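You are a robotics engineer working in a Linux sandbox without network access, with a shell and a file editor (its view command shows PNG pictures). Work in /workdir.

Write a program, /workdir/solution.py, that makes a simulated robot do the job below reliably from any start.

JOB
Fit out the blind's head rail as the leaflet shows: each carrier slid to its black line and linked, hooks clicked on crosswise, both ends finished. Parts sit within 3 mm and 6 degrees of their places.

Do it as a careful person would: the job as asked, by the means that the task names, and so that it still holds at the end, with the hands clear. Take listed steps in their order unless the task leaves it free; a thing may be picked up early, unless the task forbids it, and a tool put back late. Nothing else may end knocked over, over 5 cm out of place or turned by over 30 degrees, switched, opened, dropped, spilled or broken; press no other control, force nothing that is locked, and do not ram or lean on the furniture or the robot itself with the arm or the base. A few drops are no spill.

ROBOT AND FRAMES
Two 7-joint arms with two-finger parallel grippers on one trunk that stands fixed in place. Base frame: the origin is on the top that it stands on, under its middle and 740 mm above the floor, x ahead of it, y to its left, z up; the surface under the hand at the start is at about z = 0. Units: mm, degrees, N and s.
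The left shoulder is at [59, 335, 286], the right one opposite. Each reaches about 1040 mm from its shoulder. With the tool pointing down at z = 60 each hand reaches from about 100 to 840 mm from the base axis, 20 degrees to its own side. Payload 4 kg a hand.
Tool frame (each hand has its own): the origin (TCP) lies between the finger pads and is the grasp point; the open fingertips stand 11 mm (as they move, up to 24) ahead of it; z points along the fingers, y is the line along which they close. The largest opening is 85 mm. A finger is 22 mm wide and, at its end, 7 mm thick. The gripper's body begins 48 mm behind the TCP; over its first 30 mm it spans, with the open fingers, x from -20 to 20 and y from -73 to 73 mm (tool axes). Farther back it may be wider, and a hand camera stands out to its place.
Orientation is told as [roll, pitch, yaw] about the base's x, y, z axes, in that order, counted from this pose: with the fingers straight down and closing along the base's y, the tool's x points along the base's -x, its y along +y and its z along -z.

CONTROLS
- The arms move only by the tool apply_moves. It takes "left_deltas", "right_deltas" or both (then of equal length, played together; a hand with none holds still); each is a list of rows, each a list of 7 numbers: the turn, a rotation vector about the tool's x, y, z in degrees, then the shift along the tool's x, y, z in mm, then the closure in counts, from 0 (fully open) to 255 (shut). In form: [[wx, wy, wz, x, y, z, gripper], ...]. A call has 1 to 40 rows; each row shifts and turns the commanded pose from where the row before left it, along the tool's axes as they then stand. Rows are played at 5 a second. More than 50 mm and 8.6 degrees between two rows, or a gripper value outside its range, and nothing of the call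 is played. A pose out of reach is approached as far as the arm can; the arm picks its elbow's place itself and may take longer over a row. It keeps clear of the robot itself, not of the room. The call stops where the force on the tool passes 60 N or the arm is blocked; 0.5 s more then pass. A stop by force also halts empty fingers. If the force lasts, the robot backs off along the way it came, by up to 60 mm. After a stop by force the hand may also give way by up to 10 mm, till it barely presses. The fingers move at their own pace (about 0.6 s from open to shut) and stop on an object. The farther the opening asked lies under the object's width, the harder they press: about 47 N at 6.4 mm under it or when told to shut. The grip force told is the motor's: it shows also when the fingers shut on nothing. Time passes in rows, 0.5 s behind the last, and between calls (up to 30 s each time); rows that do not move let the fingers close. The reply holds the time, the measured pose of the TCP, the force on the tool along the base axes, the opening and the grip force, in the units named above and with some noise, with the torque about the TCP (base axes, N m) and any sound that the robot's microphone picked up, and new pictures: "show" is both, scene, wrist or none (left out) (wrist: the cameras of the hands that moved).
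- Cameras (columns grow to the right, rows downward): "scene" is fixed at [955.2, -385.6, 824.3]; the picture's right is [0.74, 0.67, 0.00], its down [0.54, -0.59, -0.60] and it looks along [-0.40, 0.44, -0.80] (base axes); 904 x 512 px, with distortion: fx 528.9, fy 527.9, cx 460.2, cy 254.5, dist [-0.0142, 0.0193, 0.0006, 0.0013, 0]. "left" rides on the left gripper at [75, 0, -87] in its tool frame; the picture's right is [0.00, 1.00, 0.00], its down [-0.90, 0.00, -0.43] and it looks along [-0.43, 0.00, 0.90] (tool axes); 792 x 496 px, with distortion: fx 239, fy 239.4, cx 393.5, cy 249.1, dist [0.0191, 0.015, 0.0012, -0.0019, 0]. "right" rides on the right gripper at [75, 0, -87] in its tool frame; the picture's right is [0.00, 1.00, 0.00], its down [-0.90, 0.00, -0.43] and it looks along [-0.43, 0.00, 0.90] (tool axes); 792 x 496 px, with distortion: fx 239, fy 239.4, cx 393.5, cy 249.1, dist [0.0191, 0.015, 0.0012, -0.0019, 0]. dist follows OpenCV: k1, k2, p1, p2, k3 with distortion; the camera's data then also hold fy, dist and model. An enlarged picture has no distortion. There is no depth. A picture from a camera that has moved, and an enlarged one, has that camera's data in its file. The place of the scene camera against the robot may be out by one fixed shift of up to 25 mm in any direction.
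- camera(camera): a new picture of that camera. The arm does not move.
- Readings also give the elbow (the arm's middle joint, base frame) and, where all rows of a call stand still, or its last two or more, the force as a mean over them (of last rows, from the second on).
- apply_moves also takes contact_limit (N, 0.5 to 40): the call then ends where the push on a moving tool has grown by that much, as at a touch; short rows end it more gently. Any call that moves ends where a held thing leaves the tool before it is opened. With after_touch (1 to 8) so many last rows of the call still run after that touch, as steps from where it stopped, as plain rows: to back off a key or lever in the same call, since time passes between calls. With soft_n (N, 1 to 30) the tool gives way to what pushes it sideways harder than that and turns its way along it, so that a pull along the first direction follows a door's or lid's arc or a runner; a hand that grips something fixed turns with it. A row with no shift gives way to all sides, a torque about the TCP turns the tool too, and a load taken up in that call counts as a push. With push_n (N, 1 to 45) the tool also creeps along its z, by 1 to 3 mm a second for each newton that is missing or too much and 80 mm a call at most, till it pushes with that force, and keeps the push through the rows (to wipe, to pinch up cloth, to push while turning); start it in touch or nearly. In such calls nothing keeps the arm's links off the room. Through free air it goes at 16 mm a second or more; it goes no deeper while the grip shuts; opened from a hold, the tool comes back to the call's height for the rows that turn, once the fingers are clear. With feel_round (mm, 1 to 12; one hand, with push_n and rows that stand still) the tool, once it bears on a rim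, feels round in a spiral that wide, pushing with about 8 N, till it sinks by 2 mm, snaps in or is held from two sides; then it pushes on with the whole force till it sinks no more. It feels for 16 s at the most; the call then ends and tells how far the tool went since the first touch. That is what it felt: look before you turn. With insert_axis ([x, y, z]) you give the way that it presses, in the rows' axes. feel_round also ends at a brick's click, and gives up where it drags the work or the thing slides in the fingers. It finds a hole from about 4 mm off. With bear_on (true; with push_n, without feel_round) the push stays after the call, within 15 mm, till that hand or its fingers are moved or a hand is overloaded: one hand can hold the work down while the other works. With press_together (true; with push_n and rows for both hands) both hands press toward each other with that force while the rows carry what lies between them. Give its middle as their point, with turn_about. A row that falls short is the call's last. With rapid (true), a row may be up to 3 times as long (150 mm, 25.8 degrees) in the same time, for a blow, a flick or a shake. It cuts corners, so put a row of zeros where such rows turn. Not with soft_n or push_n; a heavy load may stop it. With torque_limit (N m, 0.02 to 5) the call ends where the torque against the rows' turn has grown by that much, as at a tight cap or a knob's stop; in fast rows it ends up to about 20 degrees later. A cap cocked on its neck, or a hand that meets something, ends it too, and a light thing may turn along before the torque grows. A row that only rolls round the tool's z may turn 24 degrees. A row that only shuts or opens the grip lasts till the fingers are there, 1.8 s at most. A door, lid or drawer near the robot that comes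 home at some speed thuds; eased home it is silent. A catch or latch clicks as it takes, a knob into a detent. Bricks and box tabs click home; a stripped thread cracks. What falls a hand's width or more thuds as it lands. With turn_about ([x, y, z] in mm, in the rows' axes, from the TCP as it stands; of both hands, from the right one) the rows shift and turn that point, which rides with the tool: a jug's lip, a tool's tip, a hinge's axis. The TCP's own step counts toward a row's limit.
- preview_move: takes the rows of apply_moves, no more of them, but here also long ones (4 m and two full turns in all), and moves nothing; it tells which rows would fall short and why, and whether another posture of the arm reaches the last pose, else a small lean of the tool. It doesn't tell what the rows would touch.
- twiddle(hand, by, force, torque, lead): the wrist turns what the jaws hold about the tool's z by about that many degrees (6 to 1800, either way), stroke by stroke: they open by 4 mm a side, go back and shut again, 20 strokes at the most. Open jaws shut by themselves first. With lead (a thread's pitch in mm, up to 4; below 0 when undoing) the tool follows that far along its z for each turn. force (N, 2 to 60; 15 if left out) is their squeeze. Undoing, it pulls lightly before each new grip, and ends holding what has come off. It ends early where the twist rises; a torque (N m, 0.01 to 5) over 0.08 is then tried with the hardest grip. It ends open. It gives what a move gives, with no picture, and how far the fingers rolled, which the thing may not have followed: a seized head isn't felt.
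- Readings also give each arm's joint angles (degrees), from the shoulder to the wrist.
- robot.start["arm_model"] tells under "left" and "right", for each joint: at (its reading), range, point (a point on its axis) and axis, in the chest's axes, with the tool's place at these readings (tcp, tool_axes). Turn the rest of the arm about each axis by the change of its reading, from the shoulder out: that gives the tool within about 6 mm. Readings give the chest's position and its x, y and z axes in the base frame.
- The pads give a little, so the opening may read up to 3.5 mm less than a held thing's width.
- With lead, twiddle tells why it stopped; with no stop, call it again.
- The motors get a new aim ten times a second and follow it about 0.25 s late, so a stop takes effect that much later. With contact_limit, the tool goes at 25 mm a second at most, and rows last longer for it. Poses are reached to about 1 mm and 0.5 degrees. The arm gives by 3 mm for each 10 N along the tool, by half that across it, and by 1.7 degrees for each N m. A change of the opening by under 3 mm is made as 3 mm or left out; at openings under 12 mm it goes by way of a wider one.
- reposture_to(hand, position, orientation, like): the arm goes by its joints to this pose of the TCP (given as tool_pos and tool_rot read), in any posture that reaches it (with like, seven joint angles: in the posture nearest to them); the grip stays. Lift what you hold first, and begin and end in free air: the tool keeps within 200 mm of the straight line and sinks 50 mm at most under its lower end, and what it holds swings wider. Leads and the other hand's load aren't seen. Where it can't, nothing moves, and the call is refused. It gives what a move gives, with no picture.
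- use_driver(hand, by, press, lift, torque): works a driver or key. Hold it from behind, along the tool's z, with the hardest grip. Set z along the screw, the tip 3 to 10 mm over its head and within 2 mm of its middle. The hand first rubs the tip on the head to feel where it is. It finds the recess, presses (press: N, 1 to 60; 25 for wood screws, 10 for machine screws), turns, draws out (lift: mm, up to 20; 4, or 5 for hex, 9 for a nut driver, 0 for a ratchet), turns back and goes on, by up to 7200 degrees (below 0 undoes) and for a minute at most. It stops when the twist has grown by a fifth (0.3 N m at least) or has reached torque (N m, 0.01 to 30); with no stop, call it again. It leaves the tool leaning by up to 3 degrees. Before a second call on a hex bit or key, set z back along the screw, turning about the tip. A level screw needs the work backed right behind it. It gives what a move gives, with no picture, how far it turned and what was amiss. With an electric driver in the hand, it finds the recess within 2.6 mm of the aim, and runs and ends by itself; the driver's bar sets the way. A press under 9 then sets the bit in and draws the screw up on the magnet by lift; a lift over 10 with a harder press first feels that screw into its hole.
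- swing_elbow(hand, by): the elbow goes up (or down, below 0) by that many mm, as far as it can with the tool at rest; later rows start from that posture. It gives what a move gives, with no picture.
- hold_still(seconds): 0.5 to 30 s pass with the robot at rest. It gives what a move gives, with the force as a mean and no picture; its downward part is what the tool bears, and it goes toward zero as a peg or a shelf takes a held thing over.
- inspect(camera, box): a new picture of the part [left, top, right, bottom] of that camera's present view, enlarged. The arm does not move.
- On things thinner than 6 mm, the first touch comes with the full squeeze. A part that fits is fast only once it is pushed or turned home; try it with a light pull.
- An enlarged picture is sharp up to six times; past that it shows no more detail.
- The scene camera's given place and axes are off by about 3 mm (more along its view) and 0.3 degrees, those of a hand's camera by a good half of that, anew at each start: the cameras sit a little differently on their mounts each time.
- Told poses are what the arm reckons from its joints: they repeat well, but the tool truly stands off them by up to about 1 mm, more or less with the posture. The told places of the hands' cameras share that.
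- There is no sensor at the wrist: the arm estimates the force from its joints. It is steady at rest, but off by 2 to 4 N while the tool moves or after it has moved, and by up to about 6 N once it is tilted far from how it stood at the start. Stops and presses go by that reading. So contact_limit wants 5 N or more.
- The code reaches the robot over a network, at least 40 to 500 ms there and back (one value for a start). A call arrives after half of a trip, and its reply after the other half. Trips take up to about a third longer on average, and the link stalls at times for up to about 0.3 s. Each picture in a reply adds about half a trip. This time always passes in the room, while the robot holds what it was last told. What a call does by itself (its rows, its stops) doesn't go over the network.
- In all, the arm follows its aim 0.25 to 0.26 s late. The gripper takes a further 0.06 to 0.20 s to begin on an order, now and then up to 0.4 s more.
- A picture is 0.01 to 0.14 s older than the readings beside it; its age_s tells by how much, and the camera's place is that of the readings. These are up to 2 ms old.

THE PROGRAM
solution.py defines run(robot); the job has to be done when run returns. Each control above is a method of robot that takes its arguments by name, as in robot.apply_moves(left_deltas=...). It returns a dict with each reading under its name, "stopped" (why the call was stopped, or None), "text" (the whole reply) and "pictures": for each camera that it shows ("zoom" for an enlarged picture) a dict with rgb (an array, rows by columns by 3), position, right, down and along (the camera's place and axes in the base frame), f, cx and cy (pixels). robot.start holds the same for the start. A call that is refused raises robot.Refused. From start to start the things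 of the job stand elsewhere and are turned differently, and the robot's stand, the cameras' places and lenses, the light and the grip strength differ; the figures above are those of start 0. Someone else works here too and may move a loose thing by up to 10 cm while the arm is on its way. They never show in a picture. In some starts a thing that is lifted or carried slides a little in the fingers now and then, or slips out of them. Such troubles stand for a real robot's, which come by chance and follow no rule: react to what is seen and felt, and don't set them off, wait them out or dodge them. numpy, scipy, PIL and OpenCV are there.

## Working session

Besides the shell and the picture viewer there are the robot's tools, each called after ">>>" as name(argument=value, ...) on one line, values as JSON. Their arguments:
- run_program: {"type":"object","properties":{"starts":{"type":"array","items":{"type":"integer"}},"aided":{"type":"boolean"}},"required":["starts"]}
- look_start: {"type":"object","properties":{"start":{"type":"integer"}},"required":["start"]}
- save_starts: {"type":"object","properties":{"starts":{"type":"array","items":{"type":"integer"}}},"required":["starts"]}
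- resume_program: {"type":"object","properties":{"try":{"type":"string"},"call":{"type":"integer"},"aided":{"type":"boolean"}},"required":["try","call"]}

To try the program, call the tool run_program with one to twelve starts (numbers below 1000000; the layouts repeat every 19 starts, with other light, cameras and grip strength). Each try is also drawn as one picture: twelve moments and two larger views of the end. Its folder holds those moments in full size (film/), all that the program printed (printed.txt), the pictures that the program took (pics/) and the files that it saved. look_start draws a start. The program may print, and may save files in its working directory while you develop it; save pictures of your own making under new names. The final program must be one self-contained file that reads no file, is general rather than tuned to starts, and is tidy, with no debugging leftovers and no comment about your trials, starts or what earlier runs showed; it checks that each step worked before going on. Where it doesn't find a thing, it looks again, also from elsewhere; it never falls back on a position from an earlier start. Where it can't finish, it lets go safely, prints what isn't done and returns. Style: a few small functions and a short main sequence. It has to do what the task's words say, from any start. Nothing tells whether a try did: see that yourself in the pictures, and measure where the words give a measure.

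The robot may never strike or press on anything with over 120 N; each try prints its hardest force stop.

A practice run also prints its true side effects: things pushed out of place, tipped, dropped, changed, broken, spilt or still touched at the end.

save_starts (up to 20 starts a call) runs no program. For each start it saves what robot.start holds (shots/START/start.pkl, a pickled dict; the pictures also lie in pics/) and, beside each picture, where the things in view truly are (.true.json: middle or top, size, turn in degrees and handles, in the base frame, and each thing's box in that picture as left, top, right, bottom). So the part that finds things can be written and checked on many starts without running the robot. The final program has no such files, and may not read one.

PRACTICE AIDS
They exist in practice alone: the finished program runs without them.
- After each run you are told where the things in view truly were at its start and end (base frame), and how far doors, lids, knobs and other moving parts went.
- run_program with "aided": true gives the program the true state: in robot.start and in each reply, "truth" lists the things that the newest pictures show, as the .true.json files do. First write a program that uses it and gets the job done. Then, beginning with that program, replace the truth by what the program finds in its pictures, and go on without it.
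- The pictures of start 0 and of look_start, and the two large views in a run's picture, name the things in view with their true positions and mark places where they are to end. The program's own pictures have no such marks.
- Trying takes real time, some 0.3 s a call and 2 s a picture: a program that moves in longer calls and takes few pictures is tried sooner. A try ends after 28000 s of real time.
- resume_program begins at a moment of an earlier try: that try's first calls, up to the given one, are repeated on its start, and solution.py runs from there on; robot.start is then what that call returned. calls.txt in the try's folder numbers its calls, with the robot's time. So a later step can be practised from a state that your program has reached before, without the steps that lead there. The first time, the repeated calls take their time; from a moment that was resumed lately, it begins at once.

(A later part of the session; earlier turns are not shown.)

```bash
cd /workdir && ls && wc -l src/*.py && cat build.sh && cat dbg.py
```

```text
__pycache__
after.txt
before.txt
build.sh
cal.py
collect.py
dbg.py
dev.py
dev2.py
ev.py
gs.py
lg.py
lib0.py
meas2.py
measure.py
mont.py
o0.txt
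o1.txt
off.py
pads.py
pfit.py
pics
res.py
rp.py
runs
shots
show.py
snaps.py
solution.py
src
src_029
src_032b
src_035
src_037
start0
sub.py
t1.py
t10.py
t11.py
t12.py
t13.py
t14.py
t15.py
t16.py
t17.py
t18.py
t19.py
t2.py
t20.py
t21.py
t22.py
t23.py
t3.py
t4.py
t5.py
t6.py
t7.py
t8.py
t9.py
ta.py
tb.py
tc.py
td.py
te.py
tf.py
tg.py
tk.py
tl.py
tp.py
tr.py
ts.py
ts2.py
tu.py
tv.py
tw.py
tx.py
ty.py
tz.py
x1.py
xlib.py
zc.py
zm.py
  167 src/a_geo.py
  165 src/b_view.py
  101 src/c_parts.py
  110 src/d_scene.py
  188 src/e_arm.py
  120 src/f_bench.py
  101 src/g_plan.py
  138 src/h_moves.py
  332 src/i_steps.py
 1422 total
#!/bin/bash
cd /workdir; cat src/*.py $@ > solution.py; python3 -c "import solution" && wc -l solution.py


# ======== debugging (dev builds only)
import time as _time, os as _os, pickle as _pickle, traceback as _tb
np.set_printoptions(precision=1, suppress=True, linewidth=200)
_log = open('log.txt', 'w'); _n = [0]; _calls = [0]; _depth = [0]; _B = [None]; _text = ['']
def L(*a): print(f'[{_calls[0]}]', *a, file=_log, flush=True)
def rel(A, B): return np.r_[(inv(A) @ B)[:3, 3], turn_between(A, B)]
_names = {id(k.shape): k.name.split()[-1] for k in (CARRIER, STOP, PLUG, LINK, HOOK, EYE)}; _names[id(RAIL)] = 'rail'
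def _save(tag, views, items):
    ims = []
    for view in views:
        im = (255 * (view.rgb / 255.) ** .7).astype(np.uint8)
        for shape, T in items:
            for u in view.edges(shape, T)[1]: cv2.circle(im, (int(u[0] * 16), int(u[1] * 16)), 16, (0, 255, 255), -1, cv2.LINE_AA, 4)
        ims.append(cv2.resize(im, (792, 496)))
    _n[0] += 1
    cv2.imwrite(f'v{_n[0]:03d}_{_calls[0]}_{tag}.jpg', np.hstack(ims)[..., ::-1], [cv2.IMWRITE_JPEG_QUALITY, 85])
def _wrap(name, after):
    f = globals()[name]
    def g(*a, **k):
        _depth[0] += 1
        try: r = f(*a, **k)
        finally: _depth[0] -= 1
        if not _depth[0]: after(r, *a, **k)
        return r
    globals()[name] = g
def _fitlog(r, shape, T, views, *a, **k):
    if shape is RAIL and a and a[0][0] == 3: return
    if shape.corners is RAIL.corners and shape is not RAIL: return L('    lines', round(r[1], 2), round((inv(_B[0].rail) @ r[0])[0, 3], 1))
    T0 = T[len(T) // 2] if isinstance(T, list) else T
    if shape is RAIL: T0 = _B[0].rail
    L('    fit', _names.get(id(shape)), round(r[1], 2), rel(T0, r[0]), *(['in rail', (inv(_B[0].rail) @ r[0])[:3, 3]] if _B[0] and shape is not RAIL and id(shape) in _names else []))
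    if id(shape) in _names and len(views) == 1: _save(_names[id(shape)], views, [(shape, r[0])])
_wrap('fit', _fitlog); _wrap('locate', _fitlog); _wrap('identify', lambda *a, **k: 0)
def _reclog(r, bench, part, views, thorough):
    L('    seen' if thorough else '      neighbour', part.kind.name, round(r[1], 2), moved(r[0], part.kind.shape.middle), 'was', part.middle, 'tilt', round(angle(r[0][:3, 2], Z)), 'low', round(moved(r[0], part.kind.shape.corners)[:, 2].min(), 1))
    if thorough: _save('look', views, [(part.kind.shape, r[0])])
_wrap('recognise', _reclog)
_stock = Bench.take_stock
def _take_stock(self, views):
    _depth[0] += 1; _B[0] = self
    try: _stock(self, views)
    finally:
        _depth[0] -= 1
        _pickle.dump(dict(survey=[dict(jpg=cv2.imencode('.jpg', v.rgb, [cv2.IMWRITE_JPEG_QUALITY, 97])[1], pose=v.pose, f=v.f, centre=v.centre) for v in views]), open(f'survey{_calls[0]}.pkl', 'wb'))
    L('stock', self.rail[:2, 3], [(p.kind.name.split()[-1][:2], *map(int, p.middle)) for p in self.loose])
Bench.take_stock = _take_stock
_move = Arm.move
def _m(self, *way, **o):
    r = _move(self, *way, **o)
    heard = [l[:90] for l in _text[0].split('\n') if 'heard' in l or 'out of reach' in l]
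    L('        ', self.side[0], self.T[:3, 3], 'e', (self.T - way[-1])[:3, 3], round(mismatch(self.T, way[-1])[1], 1), 'F', self.force, 'w', self.width, 'p', np.round(self.posture(self.T)).astype(int), f'J{np.round(self.joints).astype(int)} elbow {self.elbow}' if abs(self.joints[2]) > 60 or self.elbow[2] < 430 else '', *heard, ('STOP ' + r.split('): ')[-1][:44]) if r else '')
    return r
Arm.move = _m
_ph = Arm.photo
def _p(self, *a, **k):
    v = _ph(self, *a, **k)
    with open('poses.txt', 'a') as f: print(_calls[0], self.side, self.width, *self.T.ravel(), *v.pose.ravel(), file=f)
    return v
Arm.photo = _p
_sf = Arm.set_fingers
def _s(self, o): _sf(self, o); L('         fingers', round(o, 1), self.width, self.force)
Arm.set_fingers = _s
_plan = plan
def plan(bench, parts, goals=()):
    t = _time.process_time(); m = _plan(bench, parts, goals)
    if m: L('  plan', m.part.kind.name, m.part.middle, m.arm.side, 'cost', round(float(m.cost), 1), 'w', m.grip.width, 'tilt', round(angle((m.part.T @ m.grip.T)[:3, 2], -Z)), '->', 'FINAL' if m.final else m.goal[:3, 3], round(angle((m.goal @ m.grip.T)[:3, 2], -Z)), 'crowd', round(crowding(bench, m.arm, m.part, m.part.T @ m.grip.T, m.grip.width), 1), f'{_time.process_time() - t:.1f}s')
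    else: L('  no plan')
    return m
def _announce(name):
    f = globals()[name]
    def g(bench, *a, **k):
        L(name.upper(), *[x for x in a if isinstance(x, int)])
        if name in ('put_in', 'put_on', 'true_up', 'survey'): _pickle.dump(_state(bench), open(f'state{_calls[0]}.pkl', 'wb'))
        try: return f(bench, *a, **k)
        except Trouble as e: (name in ('put_in', 'put_on', 'true_up', 'survey', 'make_safe')) and L('TROUBLE', name, e); raise
    globals()[name] = g
def _state(b):
    return dict(rail=b.rail, leaflet=b.leaflet, table=None if b.table is None else np.uint8(np.minimum(b.table, 255)), boards=[(s.solids, T) for s, T in b.boards], loose=[(p.kind.name, p.T) for p in b.loose], fitted=dict(b.fitted), busy=b.arms.index(b.busy), setbacks=b.setbacks,
                arms=[{k: v for k, v in a.__dict__.items() if k not in ('robot', 'load', 'lens', 'text')} for a in b.arms])
for _x in ('put_in', 'put_on', 'true_up', 'survey', 'push_home', 'make_safe', 'stand_up', 'check_link', 'hand_over'): _announce(_x)
class _Counted:
    def __init__(self, robot): self._r = robot
    def __getattr__(self, name):
        v = getattr(self._r, name)
        if name in ('start', 'Refused'): return v
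        def g(**k):
            _calls[0] += 1; r = v(**k); _text[0] = r['text']
            if name == 'reposture_to': L('UNWIND')
            if r.get('stopped') and 'changed by' not in r['stopped']: L('HALT', name, r['stopped'][:150])
            if name == 'swing_elbow': L('SWING', k, r[k['hand'] + '_elbow'], r[k['hand'] + '_joint angles'], r['stopped'])
            return r
        return g
_run = _main = run
def run(robot):
    try: _run(_Counted(robot))
    except Exception: L(_tb.format_exc()); print(_tb.format_exc()[-600:])
```

```bash
cd /workdir && cat src/a_geo.py src/b_view.py src/c_parts.py
```

```text
"""Fits out a blind's head rail in the leaflet's order: carriers, end stop, end plug, links, hooks, wand eye.

All things are found by fitting their edges to enlarged pictures from the hand cameras. A part that lies badly is
set down and taken anew till it can be fitted. Poses are 4 x 4 matrices; units are mm, degrees and N."""
import collections
import contextlib
import copy
import functools
import itertools

import cv2
import numpy as np
from numpy.lib.stride_tricks import sliding_window_view
from scipy.spatial import ConvexHull
from scipy.spatial.transform import Rotation

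X, Y, Z = np.eye(3)
inv = np.linalg.inv


# ---------------------------------------------------------------- geometry

def pose(at=(0, 0, 0), axes=np.eye(3)):
    T = np.eye(4)
    T[:3, :3], T[:3, 3] = axes, at
    return T


def shift(x=0., y=0., z=0.):
    return pose((x, y, z))


def turn(vector, about=(0, 0, 0)):
    """Rotation by a rotation vector in degrees about a point."""
    R = Rotation.from_rotvec(np.array(vector, float), degrees=True).as_matrix()
    return pose(about - R @ about, R)


def turn_between(A, B):
    """Rotation vector from pose A to pose B, in degrees and A's axes."""
    return Rotation.from_matrix(A[:3, :3].T @ B[:3, :3]).as_rotvec(degrees=True)


def mismatch(A, B):
    """How far two poses lie apart, in mm and in degrees."""
    return np.array([norm((B - A)[:3, 3]), norm(turn_between(A, B))])


def blend(A, B, share):
    T = A @ turn(share * turn_between(A, B))
    T[:3, 3] += share * (B - A)[:3, 3]
    return T


def moved(T, points):
    return np.asarray(points, float) @ T[:3, :3].T + T[:3, 3]


def norm(v):
    return np.linalg.norm(v, axis=-1)


def unit(v):
    return v / (norm(v)[..., None] + 1e-12)


def angle(a, b):
    return np.degrees(np.arccos(np.clip(unit(a) @ unit(b), -1, 1)))


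def box(x0, x1, y0, y1, z0, z1, radius=0.):
    """Corner points of a box, with rounded edges if a radius is given."""
    mid, half = np.array([x0 + x1, y0 + y1, z0 + z1]) / 2, np.abs([x1 - x0, y1 - y0, z1 - z0]) / 2
    signs = np.array(list(itertools.product((-1, 1), repeat=3)))
    bulge = unit(np.array(list(itertools.product((0., 1.), repeat=3)))[1:]) if radius else np.zeros((1, 3))
    return (mid + signs[:, None] * (half - radius + radius * bulge)).reshape(-1, 3)


def lathe(*rings, x=0., sides=24):
    """Corner points of a round body about z; each ring is (radius, height)."""
    a = np.arange(sides) * 2 * np.pi / sides
    return np.vstack([np.c_[x + r * np.cos(a), r * np.sin(a), np.full(sides, z)] for r, z in rings])


def hole(at, normal, radius):
    """Outline of a round hole in a face."""
    u = unit(np.cross(normal, [.3, .5, .8]))
    a = np.arange(20)[:, None] * np.pi / 10
    return at + radius * (np.cos(a) * u + np.sin(a) * np.cross(normal, u)), normal


def patch(x0, x1, y0, y1, z, normal=Z):
    """Outline of a slot or a printed mark in a level face."""
    return np.array([[x0, y0, z], [x1, y0, z], [x1, y1, z], [x0, y1, z]], float), normal


class Shape:
    """A union of convex solids with outlines on its faces, sampled along its edges."""

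    def __init__(self, solids, outlines=(), step=1.5):
        self.solids = [np.asarray(s, float) for s in solids]
        hulls = [ConvexHull(s) for s in self.solids]
        faces = [np.unique(h.equations.round(3), axis=0) for h in hulls]
        self.planes, self.first = np.vstack(faces), np.cumsum([0] + [len(f) for f in faces[:-1]])
        self.corners = np.vstack(self.solids)
        self.middle = (self.corners.min(0) + self.corners.max(0)) / 2
        self.radius = norm(self.corners - self.middle).max()
        edges = [(loop[i - 1], loop[i], n, n) for loop, n in outlines for i in range(len(loop))]
        for h in hulls:
            for i, k in itertools.product(range(len(h.simplices)), range(3)):
                n, m = h.equations[i, :3], h.equations[h.neighbors[i, k], :3]
                if i < h.neighbors[i, k] and n @ m < .999:
                    edges.append((*h.points[np.delete(h.simplices[i], k)], n, m))
        rows = []
        for a, b, n, m in edges:
            count = int(np.ceil(norm(b - a) / step)) if norm(b - a) > .5 or n @ m == 1 else 0
            rows += [(*(a + (b - a) * (i + .5) / count), *unit(b - a), *n, *m, norm(b - a) / count)
                     for i in range(count)]
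        rows = np.array(rows)
        p, n, m = rows[:, :3], rows[:, 6:9], rows[:, 9:12]
        drawn, crease = (n * m).sum(1) > .9999, (n * m).sum(1) < .8
        filled = sum(self.distance(p + .15 * unit(i * n + j * m + 1e-9)) < 0 for i in (-1, 1) for j in (-1, 1))
        keep = drawn | (self.distance(p) > -.05) & ~(crease & (filled % 2 == 0))
        self.points, self.tangents, self.faces = p[keep], rows[keep, 3:6], rows[keep, 6:12].reshape(-1, 2, 3)
        self.lengths, self.sharp = rows[keep, 12], (drawn | crease)[keep]

    def across(self):
        """The same shape with only the edges that run across its x."""
        shape, keep = copy.copy(self), abs(self.tangents[:, 0]) < .5
        for name in ('points', 'tangents', 'faces', 'lengths', 'sharp'):
            setattr(shape, name, getattr(self, name)[keep])
        return shape

    def distance(self, points):
        """How far points lie outside the shape (a lower bound; below 0 inside)."""
        d = points @ self.planes[:, :3].T + self.planes[:, 3]
        return np.maximum.reduceat(d, self.first, axis=1).min(1)

    def hides(self, points, eye, margin=-.25):
        """Which points the shape, grown by a margin, hides from the eye."""
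        near = (points @ self.planes[:, :3].T + self.planes[:, 3] - margin).astype(np.float32)
        far = (self.planes[:, :3] @ eye + self.planes[:, 3] - margin).astype(np.float32)
        t = near / (near - far + 1e-9)
        enter = np.maximum.reduceat(np.where(near > 0, np.where(far > 0, 2, t), 0), self.first, axis=1)
        leave = np.minimum.reduceat(np.where((near <= 0) & (far > 0), t, 1), self.first, axis=1)
        return (enter < leave).any(1)

    def seen_edges(self, eye):
        """Indices of the edge samples that show from the eye."""
        front = np.einsum('ikj,ij->ik', self.faces, unit(eye - self.points)) > .01
        seen = np.flatnonzero((front[:, 0] != front[:, 1]) | self.sharp & front[:, 0])
        return seen[~self.hides(self.points[seen], eye)]


def gap(shape, T, other, U):
    """About how far apart two placed shapes are; below 0 where they overlap."""
    M = inv(T) @ U
    rough = max(shape.distance(moved(M, [other.middle]))[0] - other.radius,
                other.distance(moved(inv(M), [shape.middle]))[0] - shape.radius)
    if rough > 25:
        return rough
    return min(shape.distance(moved(M, other.points)).min(), other.distance(moved(inv(M), shape.points)).min())


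def best(results):
    """The pose and score with the highest score."""
    return max(results, key=lambda result: result[1])


# ---------------------------------------------------------------- fitting shapes to pictures

class View:
    """An enlarged picture, its camera's pose and the shapes that block its sight."""

    def __init__(self, picture, camera):
        self.rgb, self.f, self.pose = picture['rgb'], picture['f'], camera
        self.centre = np.array([picture['cx'], picture['cy']])
        self.blockers, self.tensors, self.maps, self.focus = [], {}, {}, None

    def within(self, mask):
        """The same view, with only the edges in or beside a mask."""
        view = copy.copy(self)
        view.tensors, view.maps, view.focus = {}, {}, cv2.dilate(np.float32(mask), np.ones((9, 9)))
        return view

    def behind(self, things):
        """The same view, with more placed shapes that block its sight."""
        view = copy.copy(self)
        view.blockers = self.blockers + things
        return view

    @property
    def eye(self):
        return self.pose[:3, 3]

    def project(self, points):
        p = (np.asarray(points, float) - self.eye) @ self.pose[:3, :3]
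        return p[..., :2] / np.maximum(p[..., 2:], 1) * self.f + self.centre

    def off_middle(self, point):
        return norm(self.project(point) - np.array(self.rgb.shape[1::-1]) / 2)

    def pixels_per_mm(self, points):
        return self.f / np.maximum((points - self.eye) @ self.pose[:3, 2], 1)

    def shows(self, points, border=3):
        """Which points lie in the picture and behind no blocker."""
        uv = self.project(points)
        ok = ((uv > border) & (uv < np.array(self.rgb.shape[1::-1]) - 1 - border)).all(1)
        for shape, T in self.blockers:
            if ok.any():
                ok[ok] = ~shape.hides(moved(inv(T), points[ok]), moved(inv(T), self.eye), .4)
        return ok

    def tensor(self, level):
        """Products of the colour gradients in the picture halved so many times."""
        if level not in self.tensors:
            image = np.sqrt(self.rgb.astype(np.float32) + 6)
            for _ in range(level):
                image = cv2.pyrDown(image)
            image = cv2.GaussianBlur(image, (0, 0), .7 if level else 1.1)
            gx, gy = (cv2.Sobel(image, cv2.CV_32F, d, 1 - d, scale=1 / 8) for d in (1, 0))
            self.tensors[level] = np.dstack([(gx * gx).sum(2), (gx * gy).sum(2), (gy * gy).sum(2)])
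            if self.focus is not None:
                self.tensors[level] *= cv2.resize(self.focus, image.shape[1::-1])[..., None]
        return self.tensors[level]

    def edge_maps(self, level):
        """How likely an edge is at each pixel of that halved picture, for twelve directions."""
        if level not in self.maps:
            a = np.arange(12) * np.pi / 12
            squares = [contrast(self.tensor(level), n) ** 2 for n in np.c_[np.cos(a), np.sin(a)]]
            self.maps[level] = np.pad(np.float32([c / (c + .15 ** 2) for c in squares]), ((0, 0), (99, 99), (99, 99)))
        return self.maps[level]

    def edges(self, shape, T):
        """The shape's visible edge samples: points, their pixels, normals in the picture, weights."""
        seen = shape.seen_edges(moved(inv(T), self.eye))
        seen = seen[self.shows(moved(T, shape.points[seen]))]
        points = moved(T, shape.points[seen])
        uv = self.project(points)
        along = self.project(points + shape.tangents[seen] @ T[:3, :3].T) - uv
        weights = shape.lengths[seen] * norm(along) / self.pixels_per_mm(points)
        return points, uv, unit(along[:, ::-1] * [1, -1]), weights


def contrast(tensor, normals):
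    """Strength of the edges that run square to the normals."""
    nx, ny = normals[..., 0], normals[..., 1]
    across = nx * nx * tensor[..., 0] + 2 * nx * ny * tensor[..., 1] + ny * ny * tensor[..., 2]
    return np.sqrt(np.maximum(across - 4 * (tensor[..., 0] + tensor[..., 2] - across), 0))


def nearest_edges(view, uv, normals, reach):
    """Offsets (pixels) and strengths (0 to 1) of the best edges within reach along the normals."""
    level = int(np.clip(np.log2(reach / 3), 0, 3))
    size = 2 ** level
    taps = np.arange(-int(reach / size) - 2, int(reach / size) + 3)
    at = (uv[:, None] / size + taps[:, None] * normals[:, None]).astype(np.float32)
    c = contrast(cv2.remap(view.tensor(level), at, None, cv2.INTER_LINEAR), normals[:, None])
    before, mid, after = c[:, :-2], c[:, 1:-1], c[:, 2:]
    peak = (mid > before) & (mid >= after)
    offsets = size * (taps[1:-1] + peak * .5 * (after - before) / np.maximum(2 * mid - before - after, 1e-6))
    strengths = peak * mid ** 2 / (mid ** 2 + .07 ** 2)
    best = (strengths * mid ** .25 * np.exp(-(offsets / reach) ** 2)).argmax(1)[:, None]
    return np.take_along_axis(offsets, best, 1)[:, 0], np.take_along_axis(strengths, best, 1)[:, 0]


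def fit(shape, T, views, reaches=(3, 2, 1.2, .7, .4), slack=(20, 20, 20, 30, 30, 30)):
    """Moves a shape onto the edges in the views, within ever shorter reaches (mm).

    slack is how freely it shifts (mm) and turns (degrees) in its own axes.
    Returns the pose and the share of its edges that the pictures bear out."""
    start, hold = T, np.diag(1 / np.square(slack))
    for reach in reaches:
        samples = []
        for view in views:
            points, uv, normals, weights = view.edges(shape, T)
            if len(points):
                scale = view.pixels_per_mm(points.mean(0))
                wide = max(reach * scale, 1.5)
                offsets, strengths = nearest_edges(view, uv, normals, wide)
                local, goal = moved(inv(T), points), (uv * normals).sum(1) + offsets
                samples.append((view, local, normals, goal, weights, strengths, scale, wide))
        if not samples:
            return T, 0.
        for _ in range(3):
            H, found, total = hold.copy(), 0., 10.
            g = hold @ np.r_[moved(inv(T) @ start, shape.middle) - shape.middle, turn_between(T, start)]
            for view, local, normals, goal, weights, strengths, scale, wide in samples:
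                points = moved(T, local)
                miss = goal - (view.project(points) * normals).sum(1)
                p = (points - view.eye) @ view.pose[:3, :3]
                slope = np.c_[normals, -(normals * p[:, :2]).sum(1) / p[:, 2]] * view.f / p[:, 2:] / scale
                slope = slope @ view.pose[:3, :3].T @ T[:3, :3]
                J = np.c_[slope, np.radians(np.cross(local - shape.middle, slope))]
                w = weights * strengths / (1 + (miss / wide * 2) ** 2) ** 2
                H, g = H + J.T * w @ J, g + J.T * w @ miss / scale
                found += (weights * strengths * np.exp(-(miss / wide) ** 2)).sum()
                total += weights.sum()
            step = np.linalg.solve(H, g)
            T = T @ shift(*step[:3]) @ turn(step[3:], shape.middle)
    return T, found / total


def search(shape, poses, views, spans=(0, 0, 0), grain=1.):
    """Shifts each pose within the spans to where most of its edges show; returns the poses, best first."""
    steps = np.stack(np.meshgrid(*(np.arange(-(s // grain), s // grain + 1) * grain for s in spans)), -1).reshape(-1, 3)
    points, layers, results = moved(poses[0], shape.points), [], []
    for view in views:
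        shown = view.shows(points)
        middle = points[shown if shown.any() else ~shown].mean(0)
        level = int(np.clip(np.round(np.log2(view.pixels_per_mm(middle) * grain)), 0, 4))
        offsets = np.rint((view.project(middle + steps) - view.project(middle)) / 2 ** level)
        du, dv = np.clip(offsets, -98, 98).astype(int).T
        windows = sliding_window_view(view.edge_maps(level), (np.ptp(dv) + 1, np.ptp(du) + 1), axis=(1, 2))
        layers.append((view, 2 ** level, windows, [99 + du.min(), 99 + dv.min()], dv - dv.min(), du - du.min()))
    for T in poses:
        found, total = np.zeros(len(steps)), 10.
        for view, size, windows, corner, dv, du in layers:
            _, uv, normals, weights = view.edges(shape, T)
            u, v = (np.rint(uv / size).astype(int) + corner).T
            directions = np.rint(np.arctan2(normals[:, 1], normals[:, 0]) * 12 / np.pi).astype(int) % 12
            found += np.tensordot(np.float32(weights), windows[directions, v, u], 1)[dv, du]
            total += weights.sum()
        results.append((found.max() / total, shift(*steps[found.argmax()]) @ T))
    return [T for _, T in sorted(results, key=lambda r: -r[0])]


def locate(shape, poses, views, spans, grain=1., tries=6, **options):
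    """The best fit among the most promising poses, with its score."""
    return best(fit(shape, T, views, **options) for T in search(shape, poses, views, spans, grain)[:tries])


# ---------------------------------------------------------------- the parts
# Each part's own axes are those it has in the finished rail: x toward the open end, z up.

def slider(half, *extras):
    return Shape([box(-half, half, -16.5, 16.5, 0, 19, 1.3), box(-half, half, -9.5, 9.5, 16, 36), *extras],
                 [hole(np.array([s * half, 0, 9.5]), s * X, 3.9) for s in SIDES])


def tip_length(opening):
    """How far the fingertips stand ahead of the TCP."""
    return np.sqrt(57.15 ** 2 - (opening / 2 - 4.9) ** 2) - 32.05


def pads(opening):
    """The two finger pads in the tool's axes."""
    tip, inner, a = tip_length(opening), opening / 2, np.radians(np.arange(0, 91, 22.5))
    rim = [(11, tip - 37.4), *zip(6.2 + 4.8 * np.cos(a), tip - 4.8 + 4.8 * np.sin(a))]
    seam = np.array([[11, inner + 1.55, tip - 37.4], [11, inner + 1.55, tip - 4.8]])
    return Shape([[(k * x, s * y, z) for x, z in rim for k in SIDES for y in (inner, inner + 6.6)] for s in SIDES],
                 [(seam * [1, s, 1], X) for s in SIDES], step=1)


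@functools.cache
def hand(opening, whole=True):
    """The gripper in the tool's axes: whole, or just what its own camera can see."""
    pad = [(x, y, z) for x, z in ((6.2, 0), (9.6, 1.4), (11, 4.8), (11, 38)) for y in (0, 6.6)]
    lever = [(11, 6, 20), (11, 6.6, 6), (11, 15, 14), (13.5, 31, 45), (13.5, 31, 60), (13.5, 3, 60)]
    fingers = [[(k * x, s * (opening / 2 + y), tip_length(opening) - z) for x, y, z in outline for k in SIDES]
               for outline in (pad, lever) for s in SIDES]
    body = [box(-40, 40, -46, 46, -310, -78), box(30, 98, -24, 24, -205, -72)]
    return Shape(fingers + [box(-20, 20, -73, 73, -90, -44)] + body * whole, step=4)


class Kind:
    """A kind of part: its shape and colour, the sides it can lie on and the handles it can be held by.

    A rest is a direction that points down, the upright one first; the first few (steady) serve to set it down.
    A handle is a closing direction, a width and a middle; the first is the one that it is fitted by."""

    def __init__(self, name, shape, colour, rests, steady, handles, depth, two_way=True):
        self.name, self.shape, self.colour, self.handles, self.depth = name, shape, colour, handles, depth
        self.steady, self.twins = steady, [np.eye(4), turn(180 * Z)][:1 + two_way]
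        self.rests = []
        for down in unit(np.array(rests, float)):
            T = turn(angle(down, -Z) * unit(np.cross(down, -Z) + 1e-6 * X))
            self.rests.append(shift(*-moved(T, shape.middle)[:2], -moved(T, shape.corners)[:, 2].min()) @ T)

    def settled(self, T):
        """A pose as that twin which lies most like a rest: squarely on it if it nearly does, and not in the table."""
        T, up = max(((T @ twin, (T @ twin)[:3, :3] @ rest[2, :3]) for twin in self.twins for rest in self.rests),
                    key=lambda pair: pair[1][2])
        if angle(up, Z) < 3.5:
            T = turn(np.degrees(np.cross(up, Z)), moved(T, self.shape.middle)) @ T
        return shift(z=max(-moved(T, self.shape.corners)[:, 2].min(), 0)) @ T

    def lying(self, step, sides=None):
        """Its poses at rest on the origin, turned in steps of so many degrees."""
        return np.array([turn(yaw * Z) @ rest for rest in self.rests[:sides] for yaw in range(0, 360, step)])


SIDES = (-1, 1)
LENGTH, LINES, SPINDLE, FLOOR = 430., np.linspace(55, 379, 5), 14.8, 3.1
SLANTS = [turn(a * Z)[:3, 0] for a in (30, 60, 120, 150)]
FACETS = [turn(a * Z)[:3, 0] for a in np.arange(-11.25, 160, 22.5)]
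LEAFLET = Shape([[(x, y, z) for y in (-210, 210) for x, z in ((0, 0), (-148.5, 257), (-152, 257), (-160, 0))]], step=4)
RAIL = Shape([box(0, 34, -20.7, 20.7, 0, 32), lathe((3, 32), (3, 43), (2, 44), x=SPINDLE),
              box(34, LENGTH, -19.8, 19.8, 0, FLOOR),
              moved(shift(z=13) @ turn(90 * Y), lathe((3, 34), (3, 425.2), (1, 427.2), sides=16)),
              *(box(34, LENGTH, s * 16.95, s * 19.8, FLOOR, 23.3) for s in SIDES),
              *(box(34, LENGTH, s * 10.45, s * 19.8, 23.3, 26) for s in SIDES)],
             [patch(x - .95, x + .95, s * 11.4, s * 18.9, 26) for x in LINES for s in SIDES], step=2)
CARRIER = Kind('carrier', slider(18, lathe((4.8, 36), (4.8, 40.6)), lathe((3, 40.6), (3, 48), (2, 49)),
                                 *(lathe((2.2, 36), (2.2, 39.1), (.8, 40.8), x=s * 14.45, sides=12) for s in SIDES)),
               'beige', [-Z, X, Y, (0, 17, 7)], 2, [(Y, 19, 30 * Z), (Y, 33, 11 * Z), (X, 36, 22 * Z)], 5)
STOP = Kind('end stop', slider(7), 'red', [-Z, X, Y, (0, 17, 7), Z], 2,
            [(Y, 19, 30 * Z), (Y, 33, 10 * Z), (X, 14, 20 * Z)], 5)
PLUG = Kind('end plug', Shape([box(0, 12, -21, 21, .2, 32.1, 1.3), box(-12, 0, -16.5, 16.5, 3.6, 22.8, 1.3)],
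                              [hole(np.array([-12, 0, 13]), -X, 3.9)]),
            'grey', [-Z, X, Y, -Y, Z, -X, (-3.4, 0, -12), (-9.3, 0, 12)], 6,
            [(Y, 42, (9, 0, 20)), (Y, 42, (6, 0, 14)), (X, 24, 14 * Z), (Z, 31.9, (6, 0, 16.1))], 8, two_way=False)
LINK = Kind('link', Shape([box(-33.5, 33.5, -6.5, 6.5, 0, 4), box(-11.9, 11.9, -6.5, 6.5, 4, 13.8)],
                          [patch(s * 21, s * 31, -2.9, 2.9, z, n) for s in SIDES for z, n in ((4, Z), (0, -Z))]),
            'blue', [-Z, Y, Z], 2, [(Y, 13, 8 * Z), (X, 23.8, 10 * Z), (X, 67, 2 * Z), (Z, 13.8, 7 * Z),
                                    (X, 23.8, (0, -3.5, 13)), (X, 67, (0, -3.5, 3.8))], 5.5)
HOOK = Kind('hook', Shape([lathe((13.5, 0), (13.5, 3), sides=32), lathe((7, 3), (7, 12.4), (6.3, 13)),
                           *(box(s * .9, s * 3.1, -6, 6, 13, 33) for s in SIDES)], [hole(0 * Z, -Z, 4.05)]),
            'black', [-Z, (30, 0, 10.4), (0, 30, 7.5)], 3,
            [(X, 6.2, 23 * Z), (Y, 12, 21 * Z), *((a, 13.5, 21 * Z) for a in SLANTS),
             (Z, 33, 16.5 * Z), (X, 27, 1.5 * Z), (Y, 27, 1.5 * Z)], 9)
EYE = Kind('wand eye', Shape([lathe((8, 0), (8, 18.5), (6.5, 20)),
                              moved(shift(z=25.1) @ turn(90 * X), lathe((7, -2), (7, 2)))],
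                             [hole(0 * Z, -Z, 4.05), *(hole(np.array([0, 2 * s, 25.1]), s * Y, 4) for s in SIDES)]),
           'yellow', [-Z, *FACETS], 3, [(Y, 4, 26 * Z), *((a, 16, 11 * Z) for a in FACETS)], 4.8)
SLIDERS = CARRIER, STOP, PLUG
LANE = Shape([box(LENGTH, LENGTH + 68, -36, 36, -5, 60), box(0, LENGTH, -14, 14, 5, 60)], step=4)
MIDWAYS = (LINES[1:] + LINES[:-1]) / 2
SEATS = [*((CARRIER, shift(x, 0, FLOOR)) for x in LINES), (STOP, shift(LENGTH - 19.2, 0, FLOOR)), (PLUG, shift(LENGTH)),
         *((LINK, shift(x, 0, FLOOR + 36)) for x in MIDWAYS), *((HOOK, shift(x, 0, FLOOR + 40.4)) for x in LINES),
         (EYE, shift(SPINDLE, 0, 32))]
```

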